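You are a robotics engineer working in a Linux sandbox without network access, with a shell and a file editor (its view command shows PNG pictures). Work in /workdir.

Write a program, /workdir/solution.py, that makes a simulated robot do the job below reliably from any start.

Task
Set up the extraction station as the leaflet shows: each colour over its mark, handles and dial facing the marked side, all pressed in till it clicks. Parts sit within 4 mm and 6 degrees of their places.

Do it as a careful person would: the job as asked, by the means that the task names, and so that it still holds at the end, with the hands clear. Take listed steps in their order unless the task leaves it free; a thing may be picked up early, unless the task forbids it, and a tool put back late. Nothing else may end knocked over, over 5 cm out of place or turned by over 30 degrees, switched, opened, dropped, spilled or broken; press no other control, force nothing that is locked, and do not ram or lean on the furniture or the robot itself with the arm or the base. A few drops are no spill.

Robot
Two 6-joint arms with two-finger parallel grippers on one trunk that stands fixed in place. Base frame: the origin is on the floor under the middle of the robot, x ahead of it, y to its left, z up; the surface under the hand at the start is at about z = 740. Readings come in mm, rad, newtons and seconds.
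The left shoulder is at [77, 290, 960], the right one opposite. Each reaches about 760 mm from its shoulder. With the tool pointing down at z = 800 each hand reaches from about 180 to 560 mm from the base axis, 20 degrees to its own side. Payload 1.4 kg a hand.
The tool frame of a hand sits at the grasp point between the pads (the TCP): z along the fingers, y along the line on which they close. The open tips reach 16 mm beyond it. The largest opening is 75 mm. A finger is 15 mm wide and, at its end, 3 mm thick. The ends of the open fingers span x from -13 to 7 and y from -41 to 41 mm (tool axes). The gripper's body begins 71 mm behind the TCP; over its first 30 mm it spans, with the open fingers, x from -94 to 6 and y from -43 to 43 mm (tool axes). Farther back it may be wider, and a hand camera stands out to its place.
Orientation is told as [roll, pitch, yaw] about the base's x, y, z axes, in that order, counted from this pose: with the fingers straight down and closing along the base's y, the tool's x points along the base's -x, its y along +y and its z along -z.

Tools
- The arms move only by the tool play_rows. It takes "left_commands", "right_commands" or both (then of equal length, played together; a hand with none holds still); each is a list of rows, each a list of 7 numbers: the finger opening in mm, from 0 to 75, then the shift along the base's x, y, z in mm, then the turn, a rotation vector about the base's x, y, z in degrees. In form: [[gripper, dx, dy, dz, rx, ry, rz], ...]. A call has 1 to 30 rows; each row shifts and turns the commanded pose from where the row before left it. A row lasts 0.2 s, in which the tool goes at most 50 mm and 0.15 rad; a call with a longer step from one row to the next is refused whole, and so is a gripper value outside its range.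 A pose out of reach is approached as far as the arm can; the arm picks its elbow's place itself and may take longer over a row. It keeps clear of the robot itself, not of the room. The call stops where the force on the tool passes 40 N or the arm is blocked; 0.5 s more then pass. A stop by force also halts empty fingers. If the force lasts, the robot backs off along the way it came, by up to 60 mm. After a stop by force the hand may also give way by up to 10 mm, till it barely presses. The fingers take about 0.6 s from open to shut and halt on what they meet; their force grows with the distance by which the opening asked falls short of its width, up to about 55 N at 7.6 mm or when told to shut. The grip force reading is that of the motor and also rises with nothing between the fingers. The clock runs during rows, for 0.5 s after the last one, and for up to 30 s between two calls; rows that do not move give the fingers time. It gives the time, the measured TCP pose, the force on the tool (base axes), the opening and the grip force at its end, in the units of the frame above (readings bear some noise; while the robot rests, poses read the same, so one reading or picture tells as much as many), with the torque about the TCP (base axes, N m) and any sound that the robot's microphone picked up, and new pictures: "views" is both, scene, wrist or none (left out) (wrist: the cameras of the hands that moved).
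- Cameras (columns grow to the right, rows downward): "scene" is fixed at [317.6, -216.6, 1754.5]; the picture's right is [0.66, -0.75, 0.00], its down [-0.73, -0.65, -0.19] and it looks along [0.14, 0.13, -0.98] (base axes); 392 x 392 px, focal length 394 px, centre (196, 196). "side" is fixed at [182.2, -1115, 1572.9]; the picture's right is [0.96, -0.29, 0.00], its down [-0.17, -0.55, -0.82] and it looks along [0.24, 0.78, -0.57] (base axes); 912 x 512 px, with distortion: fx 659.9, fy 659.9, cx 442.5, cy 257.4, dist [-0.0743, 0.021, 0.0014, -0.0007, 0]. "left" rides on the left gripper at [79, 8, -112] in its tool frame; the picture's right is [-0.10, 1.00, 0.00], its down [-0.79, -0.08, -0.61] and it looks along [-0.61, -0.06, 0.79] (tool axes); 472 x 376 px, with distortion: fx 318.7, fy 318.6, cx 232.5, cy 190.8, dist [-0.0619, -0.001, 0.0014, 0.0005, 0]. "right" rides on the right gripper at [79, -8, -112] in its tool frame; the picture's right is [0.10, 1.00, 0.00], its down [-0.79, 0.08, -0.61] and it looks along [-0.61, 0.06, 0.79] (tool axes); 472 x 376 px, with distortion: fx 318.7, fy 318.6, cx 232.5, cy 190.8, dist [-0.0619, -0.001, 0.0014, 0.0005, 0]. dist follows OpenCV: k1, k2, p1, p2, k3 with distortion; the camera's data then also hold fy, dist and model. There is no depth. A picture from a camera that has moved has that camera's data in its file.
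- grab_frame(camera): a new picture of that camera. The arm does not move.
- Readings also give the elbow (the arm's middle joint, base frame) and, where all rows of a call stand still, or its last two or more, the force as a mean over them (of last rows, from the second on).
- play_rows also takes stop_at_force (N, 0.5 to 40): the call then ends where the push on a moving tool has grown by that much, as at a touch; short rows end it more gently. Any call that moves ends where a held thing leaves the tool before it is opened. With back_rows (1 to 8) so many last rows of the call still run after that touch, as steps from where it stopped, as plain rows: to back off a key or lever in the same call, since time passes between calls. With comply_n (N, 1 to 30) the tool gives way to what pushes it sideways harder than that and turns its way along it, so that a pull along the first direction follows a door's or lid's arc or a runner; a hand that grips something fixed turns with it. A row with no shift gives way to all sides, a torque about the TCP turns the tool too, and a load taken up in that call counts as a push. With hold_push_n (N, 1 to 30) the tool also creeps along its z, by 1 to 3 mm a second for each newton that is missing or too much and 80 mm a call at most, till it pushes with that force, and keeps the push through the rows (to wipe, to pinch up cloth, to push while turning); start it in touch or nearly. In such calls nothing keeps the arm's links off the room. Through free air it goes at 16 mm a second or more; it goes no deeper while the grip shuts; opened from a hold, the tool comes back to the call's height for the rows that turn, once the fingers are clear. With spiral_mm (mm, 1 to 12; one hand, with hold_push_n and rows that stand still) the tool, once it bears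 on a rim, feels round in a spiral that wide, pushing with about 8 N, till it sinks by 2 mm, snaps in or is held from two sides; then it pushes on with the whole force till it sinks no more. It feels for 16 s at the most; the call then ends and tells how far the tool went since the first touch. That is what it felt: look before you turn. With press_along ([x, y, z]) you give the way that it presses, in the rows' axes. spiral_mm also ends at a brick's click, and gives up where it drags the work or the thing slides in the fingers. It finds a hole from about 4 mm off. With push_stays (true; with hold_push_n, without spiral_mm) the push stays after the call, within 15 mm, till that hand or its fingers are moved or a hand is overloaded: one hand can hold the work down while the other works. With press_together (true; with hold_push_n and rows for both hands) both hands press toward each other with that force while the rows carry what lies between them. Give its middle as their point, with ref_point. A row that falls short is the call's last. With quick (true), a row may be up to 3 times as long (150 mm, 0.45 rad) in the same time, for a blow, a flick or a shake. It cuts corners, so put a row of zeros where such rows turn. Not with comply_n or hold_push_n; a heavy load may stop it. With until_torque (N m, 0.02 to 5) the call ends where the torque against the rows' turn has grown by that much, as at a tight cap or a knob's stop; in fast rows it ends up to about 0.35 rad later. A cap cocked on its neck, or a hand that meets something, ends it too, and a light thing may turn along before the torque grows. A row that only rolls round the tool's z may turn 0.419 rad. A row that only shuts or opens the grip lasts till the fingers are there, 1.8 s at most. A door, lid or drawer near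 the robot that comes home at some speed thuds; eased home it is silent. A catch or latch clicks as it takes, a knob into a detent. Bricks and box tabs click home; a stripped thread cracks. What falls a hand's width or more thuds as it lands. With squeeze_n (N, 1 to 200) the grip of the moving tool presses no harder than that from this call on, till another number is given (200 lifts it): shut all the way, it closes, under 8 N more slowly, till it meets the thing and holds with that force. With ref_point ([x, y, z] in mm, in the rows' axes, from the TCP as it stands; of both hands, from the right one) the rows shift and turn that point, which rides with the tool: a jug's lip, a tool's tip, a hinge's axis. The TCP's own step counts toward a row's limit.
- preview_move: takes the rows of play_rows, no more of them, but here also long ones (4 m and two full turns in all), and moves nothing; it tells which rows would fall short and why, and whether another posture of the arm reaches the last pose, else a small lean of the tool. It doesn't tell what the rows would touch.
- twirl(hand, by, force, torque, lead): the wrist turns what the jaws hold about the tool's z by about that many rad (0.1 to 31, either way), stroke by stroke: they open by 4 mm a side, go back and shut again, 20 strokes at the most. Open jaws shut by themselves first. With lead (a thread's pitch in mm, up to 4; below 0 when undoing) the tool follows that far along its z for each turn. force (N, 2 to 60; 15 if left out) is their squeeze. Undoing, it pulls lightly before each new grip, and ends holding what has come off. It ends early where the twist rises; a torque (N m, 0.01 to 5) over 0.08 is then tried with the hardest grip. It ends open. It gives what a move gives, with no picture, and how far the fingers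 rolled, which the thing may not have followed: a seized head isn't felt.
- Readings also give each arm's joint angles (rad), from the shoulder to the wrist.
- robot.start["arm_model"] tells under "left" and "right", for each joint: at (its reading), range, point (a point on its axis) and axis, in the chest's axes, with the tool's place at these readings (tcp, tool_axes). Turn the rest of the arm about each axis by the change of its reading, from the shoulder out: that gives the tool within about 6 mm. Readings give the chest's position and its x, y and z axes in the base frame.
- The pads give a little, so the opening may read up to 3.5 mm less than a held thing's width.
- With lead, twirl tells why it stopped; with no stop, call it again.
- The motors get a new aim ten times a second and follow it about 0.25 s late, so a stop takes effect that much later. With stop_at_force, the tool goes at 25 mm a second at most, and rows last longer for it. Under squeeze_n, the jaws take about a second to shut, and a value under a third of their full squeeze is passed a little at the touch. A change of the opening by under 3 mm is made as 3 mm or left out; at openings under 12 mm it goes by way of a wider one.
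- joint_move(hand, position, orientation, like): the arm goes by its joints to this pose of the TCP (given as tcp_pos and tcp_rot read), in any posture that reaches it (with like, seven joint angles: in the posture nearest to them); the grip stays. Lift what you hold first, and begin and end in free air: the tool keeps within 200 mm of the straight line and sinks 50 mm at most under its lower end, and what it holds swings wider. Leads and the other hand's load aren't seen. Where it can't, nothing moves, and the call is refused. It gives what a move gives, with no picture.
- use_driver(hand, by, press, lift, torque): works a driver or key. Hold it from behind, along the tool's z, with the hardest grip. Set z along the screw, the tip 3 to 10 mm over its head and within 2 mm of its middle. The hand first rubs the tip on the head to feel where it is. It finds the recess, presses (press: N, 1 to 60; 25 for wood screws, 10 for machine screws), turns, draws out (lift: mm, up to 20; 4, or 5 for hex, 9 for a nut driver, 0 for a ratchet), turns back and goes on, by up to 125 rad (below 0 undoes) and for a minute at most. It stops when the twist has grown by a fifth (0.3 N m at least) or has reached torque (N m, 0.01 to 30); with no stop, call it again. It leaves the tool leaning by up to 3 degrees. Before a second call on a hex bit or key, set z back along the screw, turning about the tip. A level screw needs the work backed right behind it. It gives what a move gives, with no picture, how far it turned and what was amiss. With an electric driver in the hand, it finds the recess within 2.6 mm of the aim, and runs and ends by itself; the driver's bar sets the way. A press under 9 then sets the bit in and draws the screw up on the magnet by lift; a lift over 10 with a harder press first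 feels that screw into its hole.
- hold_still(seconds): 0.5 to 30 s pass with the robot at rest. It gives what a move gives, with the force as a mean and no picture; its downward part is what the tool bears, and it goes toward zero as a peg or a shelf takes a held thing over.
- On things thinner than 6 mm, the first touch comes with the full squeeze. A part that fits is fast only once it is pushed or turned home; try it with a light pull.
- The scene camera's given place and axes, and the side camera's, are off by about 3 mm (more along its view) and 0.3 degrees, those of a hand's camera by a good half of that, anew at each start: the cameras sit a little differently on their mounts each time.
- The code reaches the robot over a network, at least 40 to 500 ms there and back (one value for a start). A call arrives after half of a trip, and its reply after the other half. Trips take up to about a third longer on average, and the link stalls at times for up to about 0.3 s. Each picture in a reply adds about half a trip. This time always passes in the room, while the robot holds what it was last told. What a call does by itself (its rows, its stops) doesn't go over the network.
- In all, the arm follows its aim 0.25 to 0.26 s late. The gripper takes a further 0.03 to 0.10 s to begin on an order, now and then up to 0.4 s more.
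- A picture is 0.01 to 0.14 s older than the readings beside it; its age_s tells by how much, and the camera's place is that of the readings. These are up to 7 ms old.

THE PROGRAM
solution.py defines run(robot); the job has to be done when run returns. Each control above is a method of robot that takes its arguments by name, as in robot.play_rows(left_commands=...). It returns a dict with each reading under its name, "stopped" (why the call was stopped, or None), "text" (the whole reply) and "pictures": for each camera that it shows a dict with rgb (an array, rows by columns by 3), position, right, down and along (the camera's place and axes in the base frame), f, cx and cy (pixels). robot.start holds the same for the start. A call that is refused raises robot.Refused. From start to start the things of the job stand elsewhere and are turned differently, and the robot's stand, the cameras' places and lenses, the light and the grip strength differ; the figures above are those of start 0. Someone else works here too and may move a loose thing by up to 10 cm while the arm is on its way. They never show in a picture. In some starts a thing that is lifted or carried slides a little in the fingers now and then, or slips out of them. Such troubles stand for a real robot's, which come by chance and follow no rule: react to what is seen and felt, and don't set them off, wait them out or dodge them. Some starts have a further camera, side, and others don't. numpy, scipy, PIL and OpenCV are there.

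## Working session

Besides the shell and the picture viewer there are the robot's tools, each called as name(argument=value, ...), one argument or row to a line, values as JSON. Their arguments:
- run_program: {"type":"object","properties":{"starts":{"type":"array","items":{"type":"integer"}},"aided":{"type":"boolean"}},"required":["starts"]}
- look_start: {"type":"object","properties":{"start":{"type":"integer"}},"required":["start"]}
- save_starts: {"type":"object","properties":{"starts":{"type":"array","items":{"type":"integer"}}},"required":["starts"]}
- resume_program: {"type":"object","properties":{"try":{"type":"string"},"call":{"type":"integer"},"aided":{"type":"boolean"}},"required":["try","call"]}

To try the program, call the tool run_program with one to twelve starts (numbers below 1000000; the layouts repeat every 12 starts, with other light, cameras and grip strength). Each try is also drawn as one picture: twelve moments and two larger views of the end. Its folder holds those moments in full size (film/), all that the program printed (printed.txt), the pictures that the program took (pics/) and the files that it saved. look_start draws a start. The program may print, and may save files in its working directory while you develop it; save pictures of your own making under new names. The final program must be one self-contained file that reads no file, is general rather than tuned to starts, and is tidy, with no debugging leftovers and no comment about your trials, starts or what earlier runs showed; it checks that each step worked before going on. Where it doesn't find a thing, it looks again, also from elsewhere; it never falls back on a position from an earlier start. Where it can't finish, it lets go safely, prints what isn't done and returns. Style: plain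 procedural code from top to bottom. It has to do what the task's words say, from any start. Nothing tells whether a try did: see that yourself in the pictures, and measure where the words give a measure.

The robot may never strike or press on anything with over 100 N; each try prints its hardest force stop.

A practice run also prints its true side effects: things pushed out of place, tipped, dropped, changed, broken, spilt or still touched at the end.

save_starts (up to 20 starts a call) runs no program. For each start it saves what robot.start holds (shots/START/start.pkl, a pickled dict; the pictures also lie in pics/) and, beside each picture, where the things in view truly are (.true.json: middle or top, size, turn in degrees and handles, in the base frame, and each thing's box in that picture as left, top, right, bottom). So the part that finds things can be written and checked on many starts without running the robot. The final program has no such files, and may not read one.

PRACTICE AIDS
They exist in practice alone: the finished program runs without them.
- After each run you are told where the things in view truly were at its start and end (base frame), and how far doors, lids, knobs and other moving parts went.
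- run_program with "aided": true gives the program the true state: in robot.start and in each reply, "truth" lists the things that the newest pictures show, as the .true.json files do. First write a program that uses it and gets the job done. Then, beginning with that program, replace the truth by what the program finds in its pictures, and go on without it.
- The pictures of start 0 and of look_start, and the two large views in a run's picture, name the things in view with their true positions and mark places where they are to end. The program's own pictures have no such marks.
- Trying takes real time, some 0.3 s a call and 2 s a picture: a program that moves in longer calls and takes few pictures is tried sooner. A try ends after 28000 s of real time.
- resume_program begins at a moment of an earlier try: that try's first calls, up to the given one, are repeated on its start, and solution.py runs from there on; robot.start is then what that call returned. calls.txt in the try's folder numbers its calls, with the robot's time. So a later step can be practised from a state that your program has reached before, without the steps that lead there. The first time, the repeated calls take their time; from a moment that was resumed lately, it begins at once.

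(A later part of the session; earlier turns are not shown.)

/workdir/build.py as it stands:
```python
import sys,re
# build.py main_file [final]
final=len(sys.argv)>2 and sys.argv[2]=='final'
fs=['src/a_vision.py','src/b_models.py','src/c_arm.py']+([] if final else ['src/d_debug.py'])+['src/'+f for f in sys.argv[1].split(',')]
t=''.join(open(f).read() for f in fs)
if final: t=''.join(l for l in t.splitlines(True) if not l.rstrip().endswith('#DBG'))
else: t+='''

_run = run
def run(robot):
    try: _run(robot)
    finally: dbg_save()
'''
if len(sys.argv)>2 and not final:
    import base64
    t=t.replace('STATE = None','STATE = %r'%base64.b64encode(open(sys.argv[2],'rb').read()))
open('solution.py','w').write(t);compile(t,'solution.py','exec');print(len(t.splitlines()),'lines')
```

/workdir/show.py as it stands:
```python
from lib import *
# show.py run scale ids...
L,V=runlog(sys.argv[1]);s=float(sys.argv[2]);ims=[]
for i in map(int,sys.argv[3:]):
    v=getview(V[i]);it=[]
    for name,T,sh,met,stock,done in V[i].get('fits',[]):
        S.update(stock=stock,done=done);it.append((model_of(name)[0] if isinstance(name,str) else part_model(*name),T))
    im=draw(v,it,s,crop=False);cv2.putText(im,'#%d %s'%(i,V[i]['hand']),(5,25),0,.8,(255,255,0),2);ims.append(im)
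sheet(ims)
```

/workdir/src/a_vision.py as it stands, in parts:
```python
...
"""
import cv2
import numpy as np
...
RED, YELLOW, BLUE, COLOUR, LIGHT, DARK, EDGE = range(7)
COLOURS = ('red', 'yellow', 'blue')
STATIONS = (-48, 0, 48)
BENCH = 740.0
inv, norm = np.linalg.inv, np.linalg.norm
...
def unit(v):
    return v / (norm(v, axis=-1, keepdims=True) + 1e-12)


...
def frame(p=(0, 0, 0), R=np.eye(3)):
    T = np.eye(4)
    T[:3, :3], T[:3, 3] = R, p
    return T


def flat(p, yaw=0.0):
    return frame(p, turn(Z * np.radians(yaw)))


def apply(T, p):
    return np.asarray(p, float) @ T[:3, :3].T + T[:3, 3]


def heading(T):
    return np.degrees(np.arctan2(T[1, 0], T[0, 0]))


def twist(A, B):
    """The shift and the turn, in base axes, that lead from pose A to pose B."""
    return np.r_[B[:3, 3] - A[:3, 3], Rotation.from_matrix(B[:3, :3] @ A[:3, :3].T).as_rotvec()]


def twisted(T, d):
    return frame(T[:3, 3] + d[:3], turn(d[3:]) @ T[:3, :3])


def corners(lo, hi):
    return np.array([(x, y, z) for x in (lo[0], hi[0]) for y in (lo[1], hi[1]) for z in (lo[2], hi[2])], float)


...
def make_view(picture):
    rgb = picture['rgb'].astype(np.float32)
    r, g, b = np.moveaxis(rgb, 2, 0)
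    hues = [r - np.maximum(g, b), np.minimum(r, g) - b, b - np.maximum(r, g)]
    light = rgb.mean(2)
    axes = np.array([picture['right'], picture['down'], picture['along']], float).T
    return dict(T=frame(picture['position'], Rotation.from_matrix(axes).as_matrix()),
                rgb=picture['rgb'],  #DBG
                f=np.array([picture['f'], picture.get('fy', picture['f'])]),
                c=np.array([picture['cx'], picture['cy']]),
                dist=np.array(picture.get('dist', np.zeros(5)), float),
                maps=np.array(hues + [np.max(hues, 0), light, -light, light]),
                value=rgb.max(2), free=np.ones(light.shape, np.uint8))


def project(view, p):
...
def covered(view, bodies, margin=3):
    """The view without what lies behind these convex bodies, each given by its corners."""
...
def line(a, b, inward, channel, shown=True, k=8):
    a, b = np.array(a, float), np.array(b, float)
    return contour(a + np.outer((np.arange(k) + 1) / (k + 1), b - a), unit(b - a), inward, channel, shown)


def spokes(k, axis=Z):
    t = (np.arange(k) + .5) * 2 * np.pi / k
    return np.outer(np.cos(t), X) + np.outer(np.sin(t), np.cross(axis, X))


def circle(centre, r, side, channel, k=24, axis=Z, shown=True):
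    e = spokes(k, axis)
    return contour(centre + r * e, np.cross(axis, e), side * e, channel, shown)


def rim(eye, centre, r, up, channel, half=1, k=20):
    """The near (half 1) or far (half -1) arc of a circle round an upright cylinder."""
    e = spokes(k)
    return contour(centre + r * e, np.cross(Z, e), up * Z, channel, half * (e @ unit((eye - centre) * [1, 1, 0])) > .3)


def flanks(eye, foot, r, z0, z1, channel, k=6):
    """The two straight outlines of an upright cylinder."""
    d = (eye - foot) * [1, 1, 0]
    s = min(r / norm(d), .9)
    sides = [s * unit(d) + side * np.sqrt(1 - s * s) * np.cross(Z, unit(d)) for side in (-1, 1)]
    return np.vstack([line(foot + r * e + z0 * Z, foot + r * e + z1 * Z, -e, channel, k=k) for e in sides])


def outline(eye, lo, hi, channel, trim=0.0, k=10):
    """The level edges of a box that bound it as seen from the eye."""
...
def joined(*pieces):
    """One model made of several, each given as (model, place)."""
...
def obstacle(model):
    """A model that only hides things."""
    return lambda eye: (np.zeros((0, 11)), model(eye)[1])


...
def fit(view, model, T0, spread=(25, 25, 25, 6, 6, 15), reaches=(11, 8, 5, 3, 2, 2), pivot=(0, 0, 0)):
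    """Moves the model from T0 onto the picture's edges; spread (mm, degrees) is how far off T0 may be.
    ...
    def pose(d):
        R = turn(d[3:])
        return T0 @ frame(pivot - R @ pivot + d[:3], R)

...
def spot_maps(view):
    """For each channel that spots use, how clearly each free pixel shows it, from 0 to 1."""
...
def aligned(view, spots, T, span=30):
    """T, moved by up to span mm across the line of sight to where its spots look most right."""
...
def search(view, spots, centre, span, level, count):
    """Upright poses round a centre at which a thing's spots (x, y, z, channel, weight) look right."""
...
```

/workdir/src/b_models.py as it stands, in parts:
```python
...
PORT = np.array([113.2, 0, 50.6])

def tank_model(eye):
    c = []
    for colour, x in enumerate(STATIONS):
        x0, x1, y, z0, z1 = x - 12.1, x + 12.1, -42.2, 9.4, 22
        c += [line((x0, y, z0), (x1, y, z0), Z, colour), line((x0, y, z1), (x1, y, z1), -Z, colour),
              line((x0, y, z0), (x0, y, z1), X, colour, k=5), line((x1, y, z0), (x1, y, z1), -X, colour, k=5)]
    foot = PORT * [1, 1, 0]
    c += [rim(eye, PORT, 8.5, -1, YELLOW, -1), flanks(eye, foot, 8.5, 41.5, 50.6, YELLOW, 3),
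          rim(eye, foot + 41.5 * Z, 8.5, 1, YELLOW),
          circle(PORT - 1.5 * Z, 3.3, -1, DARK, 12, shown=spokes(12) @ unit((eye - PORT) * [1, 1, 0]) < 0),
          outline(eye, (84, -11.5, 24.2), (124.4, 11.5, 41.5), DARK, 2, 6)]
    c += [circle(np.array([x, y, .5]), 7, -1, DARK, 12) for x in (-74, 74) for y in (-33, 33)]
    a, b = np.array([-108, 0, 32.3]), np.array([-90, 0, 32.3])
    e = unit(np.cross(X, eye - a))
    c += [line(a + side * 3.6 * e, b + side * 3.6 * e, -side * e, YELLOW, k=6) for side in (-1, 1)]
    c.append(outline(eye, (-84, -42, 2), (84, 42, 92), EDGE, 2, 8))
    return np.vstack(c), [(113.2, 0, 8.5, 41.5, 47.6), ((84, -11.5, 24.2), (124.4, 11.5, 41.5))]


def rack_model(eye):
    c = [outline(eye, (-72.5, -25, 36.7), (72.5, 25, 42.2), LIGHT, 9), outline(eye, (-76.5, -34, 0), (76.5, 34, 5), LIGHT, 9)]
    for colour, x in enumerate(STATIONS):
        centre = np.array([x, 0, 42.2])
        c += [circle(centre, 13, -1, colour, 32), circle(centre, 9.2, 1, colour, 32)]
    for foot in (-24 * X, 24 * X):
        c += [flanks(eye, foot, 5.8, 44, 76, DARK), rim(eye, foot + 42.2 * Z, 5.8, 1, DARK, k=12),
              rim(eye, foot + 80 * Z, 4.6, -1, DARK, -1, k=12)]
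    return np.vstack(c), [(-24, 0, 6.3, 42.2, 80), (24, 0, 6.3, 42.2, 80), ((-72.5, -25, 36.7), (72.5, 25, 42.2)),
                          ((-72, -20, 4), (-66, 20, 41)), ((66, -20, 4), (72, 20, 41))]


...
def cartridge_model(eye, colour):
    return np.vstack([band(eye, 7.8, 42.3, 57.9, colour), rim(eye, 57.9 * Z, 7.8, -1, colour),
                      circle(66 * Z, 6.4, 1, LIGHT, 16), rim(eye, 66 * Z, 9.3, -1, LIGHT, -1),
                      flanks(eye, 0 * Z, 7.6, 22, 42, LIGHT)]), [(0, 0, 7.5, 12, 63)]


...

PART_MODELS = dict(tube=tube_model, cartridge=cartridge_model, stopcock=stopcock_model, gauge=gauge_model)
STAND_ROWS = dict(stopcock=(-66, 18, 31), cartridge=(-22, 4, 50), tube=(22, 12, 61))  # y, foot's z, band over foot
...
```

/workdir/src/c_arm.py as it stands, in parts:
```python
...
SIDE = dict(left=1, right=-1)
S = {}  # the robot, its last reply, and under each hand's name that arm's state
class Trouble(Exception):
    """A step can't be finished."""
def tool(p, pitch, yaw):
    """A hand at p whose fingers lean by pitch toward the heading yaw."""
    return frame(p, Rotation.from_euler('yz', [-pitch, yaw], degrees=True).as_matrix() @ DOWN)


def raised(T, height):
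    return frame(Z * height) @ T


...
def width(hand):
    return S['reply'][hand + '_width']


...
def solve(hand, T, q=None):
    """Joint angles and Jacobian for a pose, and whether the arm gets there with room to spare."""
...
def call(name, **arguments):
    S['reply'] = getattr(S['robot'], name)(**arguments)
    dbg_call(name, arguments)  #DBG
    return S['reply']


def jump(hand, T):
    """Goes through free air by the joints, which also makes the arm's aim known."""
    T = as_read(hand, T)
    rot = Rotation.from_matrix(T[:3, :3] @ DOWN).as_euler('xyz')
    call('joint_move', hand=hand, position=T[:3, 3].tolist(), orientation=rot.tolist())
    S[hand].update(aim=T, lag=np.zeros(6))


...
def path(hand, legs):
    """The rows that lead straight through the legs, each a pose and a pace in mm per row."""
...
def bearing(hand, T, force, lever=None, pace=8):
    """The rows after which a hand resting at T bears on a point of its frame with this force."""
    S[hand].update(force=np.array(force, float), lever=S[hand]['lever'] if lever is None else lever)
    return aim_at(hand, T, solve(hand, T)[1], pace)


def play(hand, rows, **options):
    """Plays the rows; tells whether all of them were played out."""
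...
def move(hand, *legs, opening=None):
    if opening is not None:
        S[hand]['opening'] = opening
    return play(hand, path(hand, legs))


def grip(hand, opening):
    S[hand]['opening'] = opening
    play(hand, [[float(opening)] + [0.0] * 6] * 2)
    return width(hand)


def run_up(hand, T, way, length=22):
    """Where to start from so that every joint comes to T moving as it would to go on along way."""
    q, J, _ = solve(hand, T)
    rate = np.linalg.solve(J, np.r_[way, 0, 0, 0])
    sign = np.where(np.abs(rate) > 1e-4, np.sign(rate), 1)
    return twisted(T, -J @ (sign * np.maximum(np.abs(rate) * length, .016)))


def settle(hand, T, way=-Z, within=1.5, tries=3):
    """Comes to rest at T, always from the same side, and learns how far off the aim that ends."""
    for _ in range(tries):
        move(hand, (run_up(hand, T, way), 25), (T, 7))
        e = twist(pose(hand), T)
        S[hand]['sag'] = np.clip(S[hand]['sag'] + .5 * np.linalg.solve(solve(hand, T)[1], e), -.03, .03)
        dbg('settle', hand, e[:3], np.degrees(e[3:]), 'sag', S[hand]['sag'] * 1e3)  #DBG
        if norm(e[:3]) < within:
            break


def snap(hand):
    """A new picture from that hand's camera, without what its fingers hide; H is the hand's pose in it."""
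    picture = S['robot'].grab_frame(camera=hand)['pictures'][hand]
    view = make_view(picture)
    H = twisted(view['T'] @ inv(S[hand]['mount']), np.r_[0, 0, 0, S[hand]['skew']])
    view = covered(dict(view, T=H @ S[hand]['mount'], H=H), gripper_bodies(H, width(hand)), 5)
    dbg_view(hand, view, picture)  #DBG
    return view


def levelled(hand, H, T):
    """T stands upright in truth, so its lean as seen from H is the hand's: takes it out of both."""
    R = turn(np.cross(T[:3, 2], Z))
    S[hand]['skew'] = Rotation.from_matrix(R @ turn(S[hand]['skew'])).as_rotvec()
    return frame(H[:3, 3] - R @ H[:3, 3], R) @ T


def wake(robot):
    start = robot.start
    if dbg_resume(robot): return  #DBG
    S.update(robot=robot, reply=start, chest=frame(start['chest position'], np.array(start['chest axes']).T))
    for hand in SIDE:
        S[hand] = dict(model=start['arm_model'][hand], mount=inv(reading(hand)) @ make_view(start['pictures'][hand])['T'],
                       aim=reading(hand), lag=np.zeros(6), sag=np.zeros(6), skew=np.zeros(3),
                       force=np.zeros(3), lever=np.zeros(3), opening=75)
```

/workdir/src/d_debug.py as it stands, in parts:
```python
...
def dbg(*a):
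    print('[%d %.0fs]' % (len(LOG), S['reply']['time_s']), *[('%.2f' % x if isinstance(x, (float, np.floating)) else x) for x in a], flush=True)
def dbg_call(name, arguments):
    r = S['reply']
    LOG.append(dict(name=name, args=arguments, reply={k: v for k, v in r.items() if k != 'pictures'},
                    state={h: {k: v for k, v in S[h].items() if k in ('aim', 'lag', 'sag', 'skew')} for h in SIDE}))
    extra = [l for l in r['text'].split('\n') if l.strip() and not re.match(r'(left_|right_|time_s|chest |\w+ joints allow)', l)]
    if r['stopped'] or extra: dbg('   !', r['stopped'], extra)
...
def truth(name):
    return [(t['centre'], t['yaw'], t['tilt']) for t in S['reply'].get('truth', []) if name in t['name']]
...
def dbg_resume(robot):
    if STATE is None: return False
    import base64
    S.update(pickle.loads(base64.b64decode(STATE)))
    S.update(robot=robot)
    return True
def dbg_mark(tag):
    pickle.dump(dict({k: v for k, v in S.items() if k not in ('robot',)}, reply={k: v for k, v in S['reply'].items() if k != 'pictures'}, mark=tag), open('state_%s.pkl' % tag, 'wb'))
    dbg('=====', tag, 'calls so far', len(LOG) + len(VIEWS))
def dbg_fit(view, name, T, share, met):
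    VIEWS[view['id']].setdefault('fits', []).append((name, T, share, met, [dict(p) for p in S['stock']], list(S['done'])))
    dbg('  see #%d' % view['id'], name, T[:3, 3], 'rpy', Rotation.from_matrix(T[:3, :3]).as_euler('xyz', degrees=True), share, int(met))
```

View /workdir/v/a.png

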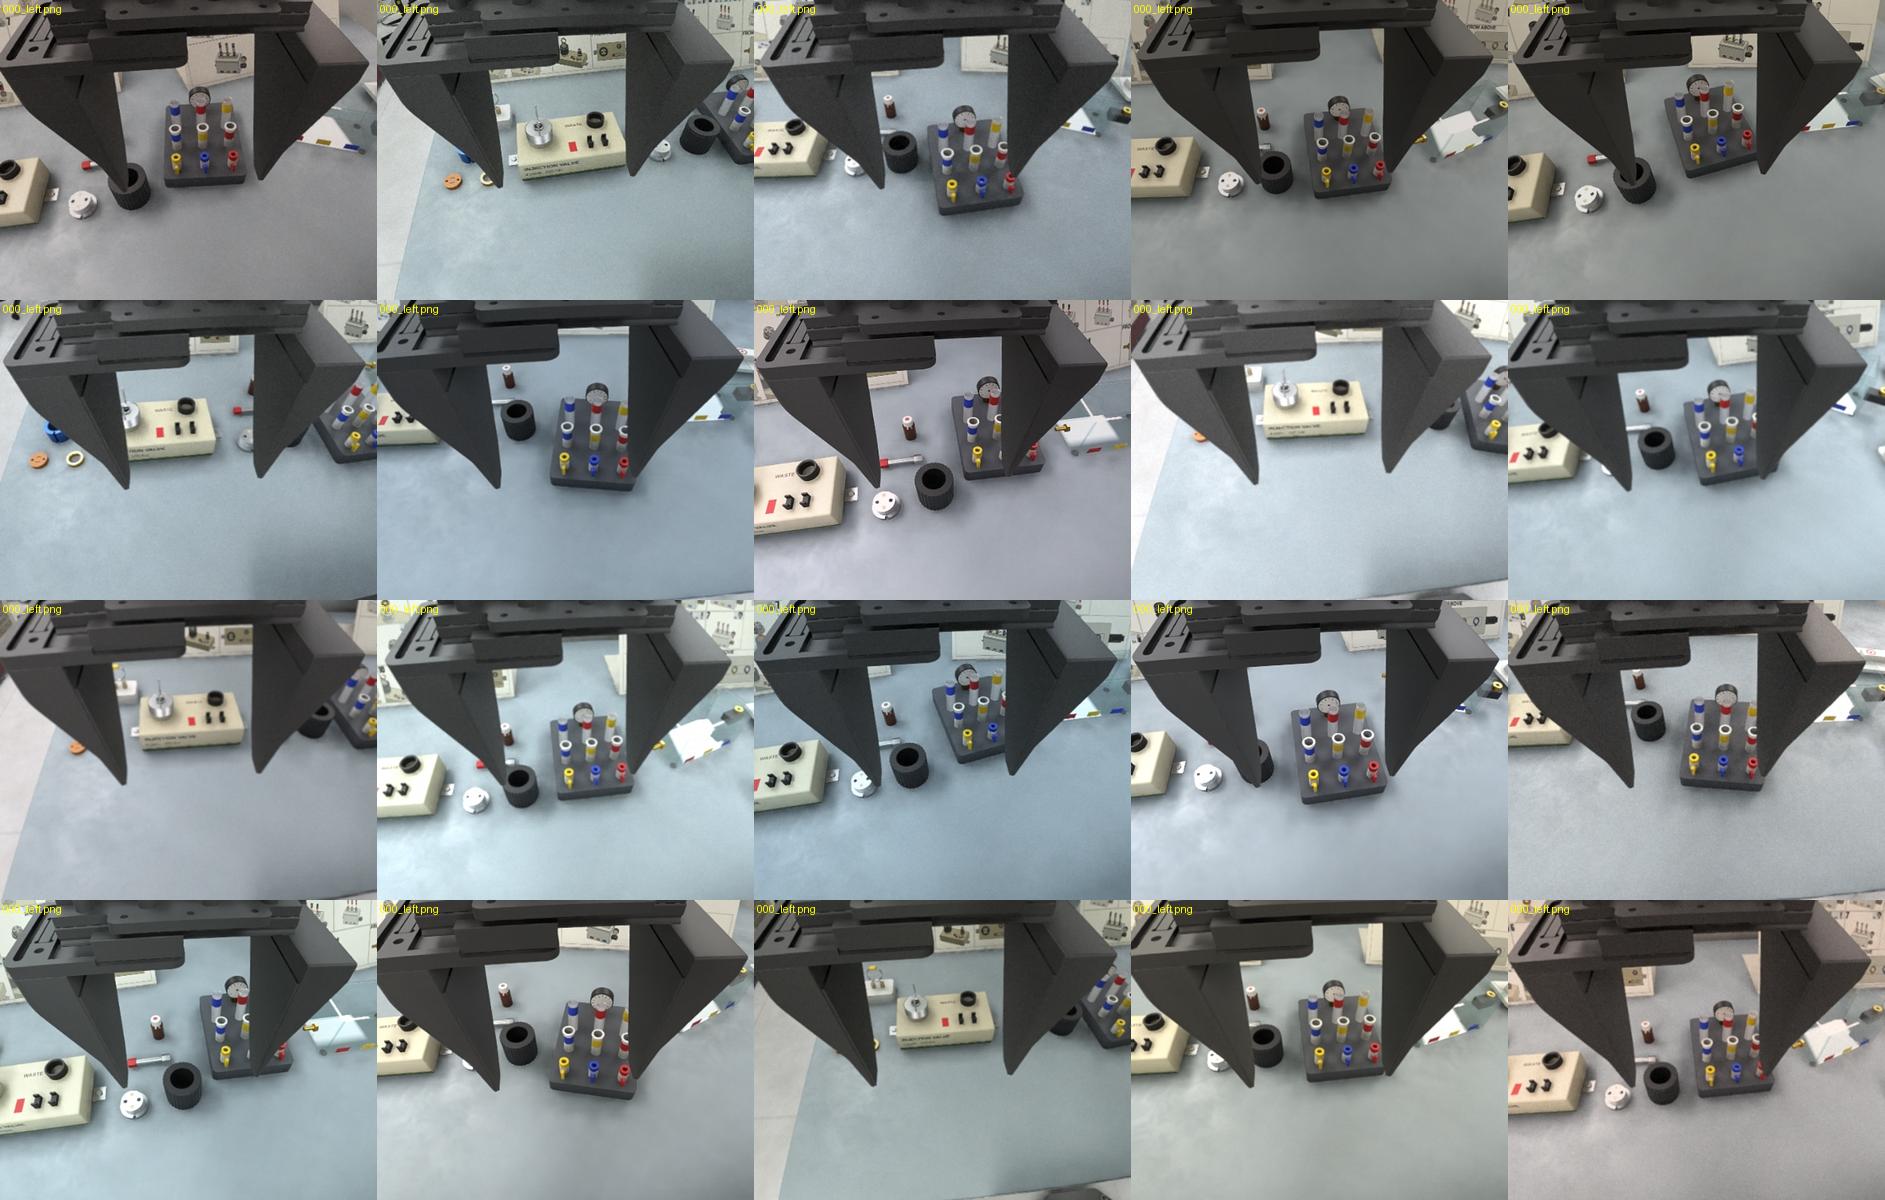

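```bash
cd /workdir && cp src/e_steps.py src/old_e_steps.py && cp src/x_main.py src/old_x_main.py && python3 - <<'E'
import re
t=open('src/a_vision.py').read()
t=t.replace("light = rgb.mean(2)","light = .7 * r + .3 * g")
open('src/a_vision.py','w').write(t)

t=open('src/b_models.py').read()
a=t.index("def tank_model"); b=t.index("def rack_model")
t=t[:a]+'''def port_model(eye):
    foot = PORT * [1, 1, 0]
    c = [rim(eye, PORT, 8.5, -1, YELLOW, -1), flanks(eye, foot, 8.5, 41.5, 50.6, YELLOW, 3),
         rim(eye, foot + 41.5 * Z, 8.5, 1, YELLOW),
         circle(PORT - 1.5 * Z, 3.3, -1, DARK, 12, shown=spokes(12) @ unit((eye - PORT) * [1, 1, 0]) < 0),
         outline(eye, (84, -11.5, 24.2), (124.4, 11.5, 41.5), DARK, 2, 6)]
    return np.vstack(c), [(113.2, 0, 8.5, 41.5, 47.6), ((84, -11.5, 24.2), (124.4, 11.5, 41.5))]


def tank_model(eye):
    port, solids = port_model(eye)
    c = [port, outline(eye, (-84, -42, 2), (84, 42, 92), EDGE, 2, 8)]
    for colour, x in enumerate(STATIONS):
        x0, x1, y, z0, z1 = x - 12.1, x + 12.1, -42.2, 9.4, 22
        c += [line((x0, y, z0), (x1, y, z0), Z, colour), line((x0, y, z1), (x1, y, z1), -Z, colour),
              line((x0, y, z0), (x0, y, z1), X, colour, k=5), line((x1, y, z0), (x1, y, z1), -X, colour, k=5)]
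    c += [circle(np.array([x, y, .5]), 7, -1, DARK, 12) for x in (-74, 74) for y in (-33, 33)]
    a, b = np.array([-108, 0, 32.3]), np.array([-90, 0, 32.3])
    e = unit(np.cross(X, eye - a))
    c += [line(a + side * 3.6 * e, b + side * 3.6 * e, -side * e, YELLOW, k=6) for side in (-1, 1)]
    return np.vstack(c), solids


'''+t[b:]
t=t.replace("flanks(eye, 0 * Z, 7.6, 22, 42, LIGHT)]), [(0, 0, 7.5, 12, 63)]","flanks(eye, 0 * Z, 7.6, 9, 42, LIGHT, 10), rim(eye, 8.5 * Z, 7.6, 1, LIGHT)]), [(0, 0, 7.5, 9, 63)]")
a=t.index("PART_MODELS = ")
t=t[:a]+'''# For each kind of part: its model, radius and length; over its foot, the height of its colour and of
# the grip; in the stand, its row, its foot's height and its hole's radius; at the station, what takes
# it, its foot's height there, how deep it goes in, and the opening with which the fingers leave it.
PARTS = {kind: dict(zip('model r length band grip row foot hole host seat depth leave'.split(), values)) for kind, values in dict(
    tube=(tube_model, 8.1, 75, 61, 70, 22, 12, 8.6, 'rack', 4.0, 38, 24),
    stopcock=(stopcock_model, 6.9, 35, 31, 31, -66, 18, 3.0, 'top', 29.0, 8, 34),
    cartridge=(cartridge_model, 7.8, 66, 50, 48, -22, 4, 8.3, 'top', 55.7, 8, 34),
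    gauge=(gauge_model, 19.8, 61, 41, 45, 66, 18, 3.3, 'tank', 42.6, 8, 46)).items()}


def part_model(part):
    return lambda eye: part['model'](eye, part['colour'])


def hole_model(part):
    return lambda eye: (circle((26 - part['foot']) * Z, part['hole'], -1, DARK, 16), [])


def part_corners(part):
    return corners((-part['r'], -part['r'], 0), (part['r'], part['r'], part['length']))


def seat_of(part):
    return np.array([PORT[0] if part['kind'] == 'gauge' else STATIONS[part['colour']], 0, part['seat']])


def full_stock():
    return [dict(spec, kind=kind, colour=COLOUR, at='stand', place=np.array([x, spec['row'], spec['foot']]))
            for kind, spec in PARTS.items() for x in ([0] if kind == 'gauge' else [-44, 0, 44])]


def stand_model(parts):
    return joined((block_model, 0 * Z), *[((part_model if p['at'] == 'stand' else hole_model)(p), p['place']) for p in parts])


def stand_spots(parts):
    spots = [(*p['place'][:2], p['foot'] + p['band'], p['colour'], .5) for p in parts if p['at'] == 'stand' and p['kind'] != 'gauge']
    spots += [(x, y, 20, DARK, .25) for x in (-58, -22, 22, 58) for y in (-80, -44, 0, 44, 80)]
    return spots + [(x, y, 20, DARK, -.15) for x in (-84, 84) for y in (-60, 0, 60)] + [
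        (x, y, 20, DARK, -.15) for x in (-40, 0, 40) for y in (-115, 110)]


def ring_spots(y, z):
    return [(x, y, z, colour, 1) for colour, x in enumerate(STATIONS)]
'''
open('src/b_models.py','w').write(t)

t=open('src/c_arm.py').read()
t=t.replace("""    dbg_call(name, arguments)  #DBG
""","""    S['snapped'] |= 'heard: snap' in S['reply']['text']
    dbg_call(name, arguments)  #DBG
""")
t=t.replace("T=H @ S[hand]['mount'], H=H)","T=H @ frame(-S[hand]['middle'] * Y) @ S[hand]['mount'], H=H)")
t=t.replace("S.update(robot=robot, reply=start, chest","S.update(robot=robot, reply=start, snapped=False, chest")
t=t.replace("lever=np.zeros(3), opening=75)","lever=np.zeros(3), opening=75, middle=0.0, load=None)")
t=t.replace("""        if norm(e[:3]) < within:
            break""","""        if norm(e[:3] * [1, 1, .4]) < within:
            break""")
open('src/c_arm.py','w').write(t)

t=open('src/d_debug.py').read()
t=t.replace("(name, T, share, met, [dict(p) for p in S['stock']], list(S['done']))","(name, T, share, met, [dict(p, model=None) for p in S['parts']], list(S['done']))")
t=t.replace("    S.update(robot=robot)\n","    S.update(robot=robot)\n    for p in S['parts']: p.update(PARTS[p['kind']])\n")
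t=t.replace("    pickle.dump(dict({k: v for k, v in S.items() if k not in ('robot',)},","    pickle.dump(dict({k: v for k, v in S.items() if k not in ('robot',)}, parts=[dict(p, model=None) for p in S['parts']],")
t+='''def tn(part):
    if isinstance(part, str): return truth(dict(rack='rack', top='tank top', tank='vacuum tank', stand='stand')[part])
    return truth('gauge' if part['kind'] == 'gauge' else COLOURS[part['colour']] + dict(tube=' fraction', stopcock=' stop', cartridge=' sorb')[part['kind']])
def rpy(T): return Rotation.from_matrix(T[:3, :3]).as_euler('xyz', degrees=True)
def six(d): return np.r_[d[:3], np.degrees(d[3:])]
'''
open('src/d_debug.py','w').write(t)

t=open('show.py').read()
t=t.replace("S.update(stock=stock,done=done);it.append((model_of(name)[0] if isinstance(name,str) else part_model(*name),T))","S.update(parts=[dict(p,**PARTS[p['kind']]) for p in stock],done=done);it.append((port_model if name=='port' else model_of(name)[0] if isinstance(name,str) else part_model(dict(PARTS[name[0]],colour=name[1])),T))")
open('show.py','w').write(t)
E
cat > src/e_steps.py <<'E'


# ---------------------------------------------------------------- finding things

# For the rack and the top: the height at which it sits in the tank and how deep it goes in, where
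# and from where it is gripped, its width there, its weight, and the room that the fingers take up.
BODIES = dict(rack=dict(seat=6.0, depth=86, point=(0, 0, 70), yaw=90, width=59, weight=2, cover=((-40, -8, 80), (40, 30, 150))),
              top=dict(seat=80.0, depth=12, point=(0, 0, 38), yaw=180, width=26, weight=3, cover=((-24, -20, 38), (10, 20, 110))))
LOOKOUTS = dict(right=[((330, -250, 960), 12, 0), ((450, -330, 940), 15, 0), ((420, -150, 940), 15, 0),
                       ((300, -330, 960), -12, 0), ((300, -130, 960), -12, 0)],
                left=[((340, 120, 960), 8, -10), ((430, 130, 950), 15, -10), ((280, 60, 980), 5, -55),
                      ((320, 200, 960), -10, 0), ((400, 60, 985), 20, -45)])


def model_of(name):
    """The thing's model and spots as far as it has been built up or emptied."""
    if name == 'stand':
        return stand_model(S['parts']), stand_spots(S['parts'])
    pieces = [(part_model(p), seat_of(p)) for p in S['parts'] if p['at'] == name]
    if name == 'tank':
        spots = ring_spots(-42, 16) + [(113, 0, 48, YELLOW, 1), (-98, 0, 32, YELLOW, .5)]
        if 'rack' in S['done']:
            pieces.append((obstacle(rack_model), BODIES['rack']['seat'] * Z))
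        if 'top' in S['done']:
            pieces.append((model_of('top')[0], BODIES['top']['seat'] * Z))
        return joined((tank_model, 0 * Z), *pieces), spots
    if S['right']['load'] == name:
        pieces.append((lambda eye: (np.zeros((0, 11)), [BODIES[name]['cover']]), 0 * Z))
    model, z = (rack_model, 42) if name == 'rack' else (top_model, 37)
    return joined((model, 0 * Z), *pieces), ring_spots(0, z)


def spot(view, name, guess=None, wide=True):
    """The thing's pose in this picture, or None."""
    model, spots = model_of(name)

    def candidates():
        if guess is not None:
            yield guess
            yield aligned(view, spots, guess)
            yield from search(view, spots, guess[:3, 3], 50, guess[2, 3], 4)
        if wide:
            yield from search(view, spots, (480, -100), 400, BENCH if guess is None else guess[2, 3], 10)

    for T0 in candidates():
        T, share, met = fit(view, model, T0)
        if .3 < share < .9:
            T, share, met = fit(view, model, T)
        if share > .6 and met > 70 and T[2, 2] > .975:
            dbg_fit(view, name, T, share, met)  #DBG
            return T
    dbg('  no', name, 'in #%d' % view['id'])  #DBG
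    return None


def enter(name, T):
    """Puts a thing on the map, with all that sits in one place with it."""
    levels = dict(tank=0.0, **{body: BODIES[body]['seat'] for body in BODIES if body in S['done']})
    S['map'][name] = T
    if name in levels:
        S['map'].update({other: raised(T, level - levels[name]) for other, level in levels.items()})


def look(hand, name):
    """Looks from where the hand is and enters the thing in the map; gives the view if it was seen."""
    view, part = snap(hand), S[hand]['load']
    if isinstance(part, dict):
        follow(view, part)
        view = covered(view, [apply(view['H'] @ part['held'], part_corners(part))])
    T = spot(view, name, S['map'].get(name))
    if T is None:
        return None
    if name == 'tank' and 'top' in S['done']:
        port, share, met = fit(view, port_model, T, (2, 2, .3, .1, .1, .1), (4, 3, 2, 2))
        dbg_fit(view, 'port', port, share, met)  #DBG
        T = port if share > .6 else T
    enter(name, levelled(hand, view['H'], T))
    return dict(view, found=T)


def locate(hand, name):
    """Finds the thing from where the hand is, else from one lookout after the other."""
    view = look(hand, name)
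    for p, pitch, yaw in LOOKOUTS[hand]:
        if view is None:
            travel(hand, tool(p, pitch, yaw), 960)
            view = look(hand, name)
    if view is None:
        raise Trouble('the %s is nowhere to be seen' % name)
    return view


def read_colours(view):
    """Gives the parts in the stand their colours; tells whether the picture left no doubt."""
    hues, sure = spot_maps(view), True
    for kind in ('tube', 'stopcock', 'cartridge'):
        row, seen = [p for p in S['parts'] if p['kind'] == kind], []
        for part in row:
            centre = apply(view['found'], part['place'] + part['band'] * Z)
            front = centre + part['r'] * unit((view['T'][:3, 3] - centre) * [1, 1, 0])
            u, v = project(view, front + np.outer(np.linspace(-2, 3, 6), Z)).T
            seen.append([map_coordinates(hues[colour], [v, u], order=1).mean() for colour in range(3)])
        ranked = sorted((np.array(seen)[range(3), order].sum(), order) for order in permutations(range(3)))
        dbg(kind, ranked[-2:])  #DBG
        sure &= ranked[-1][0] - ranked[-2][0] > .7
        for part, colour in zip(row, ranked[-1][1]):
            part['colour'] = colour
    return sure


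def survey():
    for hand in SIDE:
        jump(hand, tool(*LOOKOUTS[hand][0]))
    for p, pitch, yaw in LOOKOUTS['left']:
        travel('left', tool(p, pitch, yaw))
        view = look('left', 'stand')
        if view is not None and read_colours(view):
            break
        S['parts'] = full_stock()
    else:
        raise Trouble('the parts in the stand cannot be made out')
    for name in ('rack', 'tank', 'top'):
        locate('right', name)


# ---------------------------------------------------------------- taking hold

def travel(hand, T, height=0.0, pace=35):
    """Goes to T, up first and down last, no lower on the way than the lower end or this height."""
    here = pose(hand)
    top = max(height, min(here[2, 3], T[2, 3]))
    legs = [(raised(end, top - end[2, 3]), pace) for end in (here, T) if end[2, 3] < top - 3]
    return move(hand, *legs, (T, pace))


def grasp_pose(hand, point, yaw, pitches, stops):
    """How to hold the hand, in a thing's frame, to take it at point and bring it to all these poses."""
    for pitch in pitches:
        G = tool(point, pitch, yaw)
        if all(solve(hand, T @ G)[2] for T in stops):
            return G
    return None


def approach(hand, name, choose, opening, clear, back=0, within=12):
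    """Brings the open fingers to the grasp that choose gives, looking anew till the thing is where it was thought."""
    height = 900
    for _ in range(6):
        G = choose(S['map'][name])
        if G is None:
            raise Trouble('the %s is out of reach' % name)
        hover = frame(Z * clear + back * unit(G[:3, 0] * [1, 1, 0])) @ G
        S[hand]['opening'] = opening
        travel(hand, S['map'][name] @ hover, height)
        locate(hand, name)
        off = twist(pose(hand), S['map'][name] @ hover)
        dbg('approach', name, 'pitch', np.degrees(np.arccos(-G[2, 2])), 'off', six(off))  #DBG
        if norm(off * [1, 1, .5, 100, 100, 100]) < within:
            goal = S['map'][name] @ G
            over = raised(goal, clear - 12)
            move(hand, (run_up(hand, over, -Z, 12), 25), (over, 8), (goal, 8))
            dbg('  at grasp', twist(pose(hand), goal)[:3])  #DBG
            return G
        height = 0 if norm(off[:3]) < 25 else 900
    raise Trouble('the hand does not get over the %s' % name)


def let_go(hand, opening, lift):
    """Takes all force off the hand, opens it and draws it straight up."""
    here = pose(hand)
    S[hand].update(lag=S[hand]['lag'] / 2, load=None)
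    play(hand, bearing(hand, here, 0 * Z))
    grip(hand, opening)
    move(hand, (raised(here, min(lift, 25)), 8), (raised(here, lift), 20))


def holds(hand, size):
    return size - 4.5 < width(hand) < size + 3


# ---------------------------------------------------------------- tank, rack and top

WORKPLACES = [flat((x, y, BENCH), -135) for x, y in ((325, -100), (320, -70), (345, -90), (315, -40), (320, -130))]
FOOTPRINTS = dict(tank=((-108, -42), (125, 42)), rack=((-77, -34), (77, 34)), top=((-85, -43), (85, 43)), stand=((-66, -88), (66, 88)))


def room_for_tank(T):
    """The gap between the tank, if it stood at T, and the nearest other thing."""
    low, high = FOOTPRINTS['tank']
    points = apply(T, [(x, y, 0) for x in np.linspace(low[0], high[0], 16) for y in np.linspace(low[1], high[1], 5)])
    gaps = []
    for name in {'rack', 'top', 'stand'} - set(S['done']):
        local = apply(inv(S['map'][name]), points)[:, :2]
        gaps.append(norm(local - np.clip(local, *FOOTPRINTS[name]), axis=1).min())
    return min(gaps)


def watch():
    """Puts the left hand where it sees the whole tank from its marked side, and looks."""
    tank = S['map']['tank']
    yaw = heading(tank) + 75
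    S['left']['opening'] = 75
    travel('left', tool(apply(flat((*tank[:2, 3], BENCH + 235), yaw), -195 * X), 33, yaw))
    return locate('left', 'tank')


def tank_is_handy():
    offsets = [twist(S['map']['tank'], place) for place in WORKPLACES]
    return any(norm(off[:2]) < 35 and abs(off[5]) < .25 for off in offsets)


def place_tank():
    """Carries the tank by its end wall to where both hands reach it."""
    for _ in range(4):
        if tank_is_handy():
            watch()
            if tank_is_handy():
                return
        goal = max(WORKPLACES, key=lambda T: min(room_for_tank(T), 45))

        def lift(T):
            return 30 if min(room_for_tank(twisted(T, k * twist(T, goal))) for k in np.linspace(0, 1, 12)) > 25 else 105

        G = approach('right', 'tank', lambda T: grasp_pose('right', (81, 0, 80), 90, range(10, 60, 5), [T, raised(T, max(lift(T), 45))]), 40, 45, 50, 15)
        grip('right', 0)
        dbg('tank grip', width('right'), tn('tank'), 'goal', goal[:2, 3], 'lift', lift(S['map']['tank']))  #DBG
        if holds('right', 6):
            here, height = pose('right'), lift(S['map']['tank'])
            G = inv(S['map']['tank']) @ here
            end = raised(goal, S['map']['tank'][2, 3] - BENCH) @ G
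            S['right']['load'] = 'tank'
            play('right', bearing('right', here, 6 * Z, apply(inv(G), (8, 0, 40))) + path('right', [
                (raised(here, 20), 8), (raised(here, height), 15), (raised(end, height), 20), (raised(end, 20), 10), (end, 5)]))
            dbg('tank down', width('right'), tn('tank'), six(twist(pose('right'), end)))  #DBG
            play('right', bearing('right', pose('right'), -2 * Z))
            enter('tank', flat(apply(pose('right') @ inv(G), 0 * Z), heading(pose('right') @ inv(G))))
        let_go('right', 30, 60)
        dbg('tank left', tn('tank'))  #DBG
    raise Trouble('the tank does not come within reach of both hands')


def body_grasp(name, T):
    spec = BODIES[name]
    over = raised(S['map']['tank'], spec['seat'] + spec['depth'] + 25)
    return grasp_pose('right', spec['point'], spec['yaw'], range(0, 35, 10) if name == 'rack' else (0, 10), [T, raised(T, 110), over])


def draw_near():
    """Hooks the open fingers behind the top's bar and slides it to where the hand can take it from above."""
    G = approach('right', 'top', lambda T: grasp_pose('right', (0, 22, 36), 90, range(10, 65, 5), [T, raised(T, 40)]), 75, 40, 20)
    goal = flat((485, -335, S['map']['top'][2, 3]), -110)
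    S['right'].update(force=np.array([-2, 0, -1.5]), lever=16 * Z)
    move('right', (goal @ G, 10))
    dbg('drawn', tn('top'), six(twist(pose('right'), goal @ G)))  #DBG
    S['right']['force'] = 0 * Z
    move('right', (frame((8, 0, 10)) @ goal @ G, 8), (frame((8, 0, 50)) @ goal @ G, 15), (frame((-60, 0, 110)) @ goal @ G, 25))
    S['map']['top'] = goal
    locate('right', 'top')


def take_body(name):
    """Lifts the rack or the top; gives its pose in the hand."""
    spec = BODIES[name]
    for _ in range(5):
        if name == 'top' and body_grasp(name, frame(15 * X) @ S['map'][name]) is None:
            draw_near()
            continue
        G = approach('right', name, lambda T: body_grasp(name, T), min(spec['width'] + 24, 75), 45)
        grip('right', 0)
        dbg('body grip', width('right'), tn(name))  #DBG
        if holds('right', spec['width']):
            here = pose('right')
            S['right'].update(force=spec['weight'] * Z, lever=apply(inv(G), 20 * Z), load=name)
            move('right', (raised(here, 20), 8), (raised(here, 110), 20))
            if holds('right', spec['width']):
                return inv(G)
        let_go('right', 75, 60 if S['right']['load'] is None else 1)
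        locate('right', name)
    raise Trouble('the %s cannot be gripped' % name)


def seen_in_tank(name, height):
    """The body's pose in the tank's frame, as the left hand sees the two together."""
    view = look('left', 'tank') or watch()
    T = spot(view, name, view['found'] @ frame(height * Z), False)
    if T is None:
        raise Trouble('the %s cannot be made out over the tank' % name)
    dbg('rel', (inv(view['found']) @ T)[:3, 3], rpy(inv(view['found']) @ T), tn(name), tn('tank'))  #DBG
    return inv(view['found']) @ T


def fit_body(name):
    """The right hand lowers the rack or the top into the tank, guided by the left hand's camera."""
    spec = BODIES[name]
    seat = frame(spec['seat'] * Z)
    place_tank()
    held = take_body(name)
    tank, gap = S['map']['tank'], spec['depth'] + 18
    goal = raised(tank @ seat @ inv(held), gap)
    travel('right', raised(goal, 15), goal[2, 3] + 15, 25)
    for _ in range(12):
        view = snap('right')
        T, share, met = fit(view, model_of(name)[0], view['H'] @ held, (6, 6, 6, 5, 5, 5), pivot=spec['point'])
        dbg_fit(view, name, T, share, met)  #DBG
        if share > .6:
            dbg('held', six(twist(held, inv(view['H']) @ T)))  #DBG
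            held = inv(view['H']) @ T
        settle('right', raised(tank @ seat @ inv(held), gap), tries=2)
        seen = seen_in_tank(name, spec['seat'] + gap)
        tank = levelled('right', pose('right'), pose('right') @ held @ inv(seen))
        gap = spec['depth'] + 6
        if norm(twist(raised(seat, gap), seen) * [1, 1, .2, 60, 60, 80]) > 2.5:
            continue
        end = tank @ seat @ inv(held)
        move('right', (run_up('right', raised(end, gap), -Z), 25), (raised(end, gap), 7), (raised(end, gap - 15), 6), (end, 7))
        play('right', bearing('right', pose('right'), -5 * Z))
        dbg('down', six(twist(pose('right'), end)))  #DBG
        off = twist(seat, seen_in_tank(name, spec['seat'] + pose('right')[2, 3] - end[2, 3]))
        if norm(off * [.5, .5, 1, 60, 60, 30]) < 4:
            let_go('right', min(spec['width'] + 24, 75), 80)
            S['done'].append(name)
            enter('tank', S['map']['tank'])
            travel('right', tool((300, -380, 960), 0, 0))
            return
        S['right']['force'] = spec['weight'] * Z
        move('right', (raised(end, gap + 5), 8))
    raise Trouble('the %s does not go into the tank' % name)


# ---------------------------------------------------------------- tubes, stopcocks, cartridges and gauge

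CRUISE = BENCH + 190


def label(part):
    return part['kind'] if part['kind'] == 'gauge' else '%s %s' % (COLOURS[part['colour']], part['kind'])


def follow(view, part):
    """Keeps track of how the part lies between the fingers."""
    tilt = .7 if part['kind'] == 'tube' else 2
    T, share, met = fit(view, part_model(part), view['H'] @ part['held'], (.5, .5, 3, tilt, tilt / 2, 3), (6, 4, 2, 2), part['grip'] * Z)
    dbg_fit(view, (part['kind'], part['colour']), T, share, met)  #DBG
    dbg('   follow', six(twist(np.eye(4), inv(view['H'] @ part['held']) @ T)), width('left'), tn(part))  #DBG
    if share > .4:
        part['held'] = inv(view['H']) @ T


def part_grasp(part, stand):
    home, seat = stand @ frame(part['place']), S['map'][part['host']] @ frame(seat_of(part))
    stops = [home, raised(home, 100 - part['foot']), seat, raised(seat, max(CRUISE - part['grip'] - seat[2, 3], 45))]
    G = grasp_pose('left', part['grip'] * Z, 90, range(15, 50, 5), stops)
    return None if G is None else frame(part['place']) @ G


def take_part(part):
    """Draws the part out of the stand and notes how it lies in the hand."""
    for _ in range(3):
        G = approach('left', 'stand', lambda T: part_grasp(part, T), 2 * part['r'] + 22, 45, 0, 6)
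        grip('left', 0)
        dbg('part grip', label(part), width('left'), tn(part))  #DBG
        if holds('left', 2 * part['r']):
            view = snap('left')
            stand = spot(view, 'stand', S['map']['stand'], False)
            T0 = (view['H'] @ inv(G) if stand is None else stand) @ frame(part['place'])
            T, share, met = fit(view, part_model(part), T0, (1, .5, .7, .7, 3, 5), (5, 3, 2, 2), 8 * Z)
            dbg_fit(view, (part['kind'], part['colour']), T, share, met)  #DBG
            part.update(held=inv(view['H']) @ (T if share > .5 else T0), at='hand')
            middle = apply(part['held'], part['grip'] * Z)[1]
            dbg('  held', six(twist(frame(-part['place']) @ G, inv(part['held']))), 'middle', middle, S['left']['middle'])  #DBG
            S['left']['middle'] += .7 * middle
            part['held'] = frame(-.7 * middle * Y) @ part['held']
            S['left']['load'] = part
            here = pose('left')
            move('left', (raised(here, 30 - part['foot']), 6), (raised(here, 100 - part['foot']), 20))
            return
        let_go('left', 2 * part['r'] + 22, 50)
    raise Trouble('the %s cannot be gripped' % label(part))


def front_way(part, H):
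    """Two poses before the tank's marked side, at its red end and at the part's seat, for a hand that works at H."""
    H = raised(H, max(CRUISE - H[2, 3], 15))
    return [frame(S['map']['tank'][:3, :3] @ (dx, -70, 0)) @ H for dx in (-60 - seat_of(part)[0], 0)]


def seated_hand(part):
    return S['map'][part['host']] @ frame(seat_of(part)) @ inv(part['held'])


def press(part, goal):
    """Pushes harder step by step; tells whether the part has gone home."""
    for force in (3, 6) if part['kind'] == 'tube' else (5, 10, 13, 16, 19, 22, 26):
        here = pose('left')
        short = here[2, 3] - goal[2, 3]
        if S['snapped'] or short < -7 or force > 16 and short > 3:
            break
        play('left', bearing('left', raised(goal, min(short, 3)), -force * Z, apply(part['held'], part['grip'] * Z)))
        dbg('  push', force, six(twist(goal, pose('left'))), tn(part), tn('tank') if part['kind'] == 'gauge' else '', S['reply']['left_ft_force'])  #DBG
    return abs(pose('left')[2, 3] - goal[2, 3]) < 4 if part['kind'] == 'tube' else S['snapped']


def fit_part(part):
    take_part(part)
    move('left', *[(T, 30) for T in front_way(part, seated_hand(part))])
    locate('left', part['host'])
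    gap = part['depth'] + 7
    first = raised(seated_hand(part), gap + (22 if part['kind'] == 'gauge' else 8))
    travel('left', first, pose('left')[2, 3], 20)
    for shift in (0, 1.5, -1.5, 3, -3):
        for _ in range(4):
            locate('left', part['host'])
            hover = raised(seated_hand(part), gap)
            dbg('  hover off', six(twist(pose('left'), hover)))  #DBG
            if norm(twist(pose('left'), hover) * [1, 1, .4, 50, 50, 30]) < 2:
                break
            settle('left', hover, tries=1)
        goal = frame(shift * S['map']['tank'][:3, 1]) @ seated_hand(part)
        hover, S['snapped'] = raised(goal, gap), False
        move('left', (run_up('left', hover, -Z), 25), (hover, 7), (raised(hover, -13), 5), (goal, 6))
        dbg('  down', six(twist(goal, pose('left'))), tn(part))  #DBG
        if press(part, goal):
            let_go('left', part['leave'], 45)
            part['at'] = part['host']
            move('left', *[(T, 30) for T in front_way(part, goal)[::-1]])
            dbg('  done', label(part), tn(part), tn(part['host']))  #DBG
            return
        play('left', bearing('left', pose('left'), 0 * Z))
        move('left', (raised(hover, 5), 6))
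    raise Trouble('the %s does not go home' % label(part))


def run(robot):
    wake(robot)
    if 'mark' not in S:  #DBG
        S.update(map={}, parts=full_stock(), done=[])
        survey()
        dbg_mark('survey')  #DBG
    for step in ('rack', 'tube', 'top', 'stopcock', 'cartridge', 'gauge'):
        if step in S['done']: continue  #DBG
        if step in BODIES:
            fit_body(step)
            dbg_mark(step)  #DBG
        for part in sorted((p for p in S['parts'] if p['kind'] == step), key=lambda p: -p['colour']):
            if part['at'] != 'stand': continue  #DBG
            fit_part(part)
            dbg_mark('%s%d' % (step, part['colour']))  #DBG
    watch()
E
sed -i 's/^import cv2$/from itertools import permutations\n\nimport cv2/' src/a_vision.py
python3 build.py e_steps.py
```

```text
1133 lines
```

run_program(
  starts=[0],
  aided=true,
)

```text
start 0: the program crashed; ended at 165 s after 103 calls; force stops 0; side effects: sp rack is still touched; picture: runs/015_start0/film.png
truly, at the start (base frame, mm): vacuum tank middle [514.0, -146.0, 786.0], turned -114.0 degrees; collecting rack middle [426.0, -401.0, 780.0], turned -84.0 degrees; tank top middle [576.0, -376.0, 758.0], turned -93.0 degrees; red fraction tube middle [546.0, 90.0, 789.0], turned -96.0 degrees; yellow fraction tube middle [541.0, 46.0, 789.0], turned -96.0 degrees; blue fraction tube middle [551.0, 133.0, 789.0], turned -96.0 degrees; vacuum gauge middle [589.0, 85.0, 788.0], turned -96.0 degrees; red stopcock middle [449.0, 56.0, 775.0], turned -96.0 degrees; red sorbent cartridge middle [497.0, 51.0, 777.0], turned -96.0 degrees; yellow stopcock middle [459.0, 144.0, 775.0], turned -96.0 degrees; yellow sorbent cartridge middle [502.0, 95.0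, 777.0], turned -96.0 degrees; blue stopcock middle [454.0, 100.0, 775.0], turned -96.0 degrees; blue sorbent cartridge middle [507.0, 138.0, 777.0], turned -96.0 degrees; knurled ring nut middle [440.0, 219.0, 765.0], turned -90.0 degrees; stator middle [430.0, 297.0, 751.0], turned -90.0 degrees; cartridge stand middle [524.0, 92.0, 753.0], turned -96.0 degrees
truly, at the end (base frame, mm): vacuum tank middle [310.0, -111.0, 786.0], turned -132.0 degrees; collecting rack middle [551.0, 107.0, 911.0], turned -96.0 degrees; tank top middle [576.0, -376.0, 758.0], turned -93.0 degrees; red fraction tube middle [546.0, 90.0, 789.0], turned -108.0 degrees; yellow fraction tube middle [550.0, 107.0, 913.0], turned -95.0 degrees; blue fraction tube middle [544.0, 60.0, 913.0], turned -97.0 degrees; vacuum gauge middle [589.0, 84.0, 788.0], turned -96.0 degrees; red stopcock middle [449.0, 56.0, 775.0], turned -96.0 degrees; red sorbent cartridge middle [497.0, 51.0, 777.0], turned -96.0 degrees; yellow stopcock middle [459.0, 144.0, 775.0], turned -97.0 degrees; yellow sorbent cartridge middle [502.0, 94.0, 777.0], turned -97.0 degrees; blue stopcock middle [454.0, 100.0, 775.0], turned -96.0 degrees; blue sorbent cartridge middle [507.0, 138.0, 777.0], turned -97.0 degrees; cartridge stand middle [524.0, 92.0, 753.0], turned -97.0 degrees; knurled ring nut middle [440.0, 219.0, 765.0], turned -90.0 degrees; waste vial middle [565.0, 250.0, 764.0], turned -90.0 degrees
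 -0.5  0.1  0.1 -0.3  0. ] [([316.0, -104.0, 787.0], -132.0, 1)]  [-0.4, 0.5, 5.0]
[53 117s]   push 6 [-0.2  0.1 -0.6  0.2 -0.2  0.1] [([316.0, -104.0, 787.0], -132.0, 1)]  [-0.3, -1.1, 9.9]
[57 124s]   done yellow tube [([311.0, -19.0, 902.0], -134.0, 28)] [([312.0, -19.0, 901.0], -133.0, 27)]
[57 124s] ===== tube1 calls so far 83
[58 126s]   no stand in #26
[59 132s]   no stand in #27
[60 136s]   no stand in #28
[61 142s]   see #29 stand [520.5 108.6 742.8] rpy [  0.2   0.  -94.1] 0.83 310
[61 142s] approach stand pitch 25.00 off [ 260.8   44.4 -108.6  -10.6  -18.5   50.6]
[62 145s]   no stand in #30
[63 150s]    ! None ["left hand out of reach, approached as far as the arm can: row 3 (row 3: the arm can't take that pose from this posture; short by 17.0 mm and 0.0 rad)"]
[63 150s]   no stand in #31
[64 153s]    ! None ["left hand out of reach, approached as far as the arm can: row 1 (row 1: the arm can't take that pose from this posture; short by 17.0 mm and 0.0 rad)"]
[64 153s]   no stand in #32
[65 157s]    ! None ["left hand out of reach, approached as far as the arm can: row 1 (row 1: the arm can't take that pose from this posture; short by 19.0 mm and 0.017 rad)"]
[65 157s]   no stand in #33
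[66 161s]    ! None ['left hand out of reach, approached as far as the arm can: row 1 (row 1: joint 4 at its end (1 is at the shoulder); short by 22.0 mm and 0.017 rad)']
[66 161s]   no stand in #34
[67 165s]    ! None ["left hand out of reach, approached as far as the arm can: row 1 (row 1: the arm can't take that pose from this posture; short by 24.0 mm and 0.017 rad)"]
[67 165s]   no stand in #35
Traceback (most recent call last):
  File "solution.py", line 1132, in run
    try: _run(robot)
         ~~~~^^^^^^^
  File "solution.py", line 1125, in run
    fit_part(part)
    ~~~~~~~~^^^^^^
  File "solution.py", line 1083, in fit_part
    take_part(part)
    ~~~~~~~~~^^^^^^
  File "solution.py", line 1038, in take_part
    G = approach('left', 'stand', lambda T: part_grasp(part, T), 2 * part['r'] + 22, 45, 0, 6)
  File "solution.py", line 834, in approach
    locate(hand, name)
    ~~~~~~^^^^^^^^^^^^
  File "solution.py", line 768, in locate
    raise Trouble('the %s is nowhere to be seen' % name)
<run_path>.Trouble: the stand is nowhere to be seen
```

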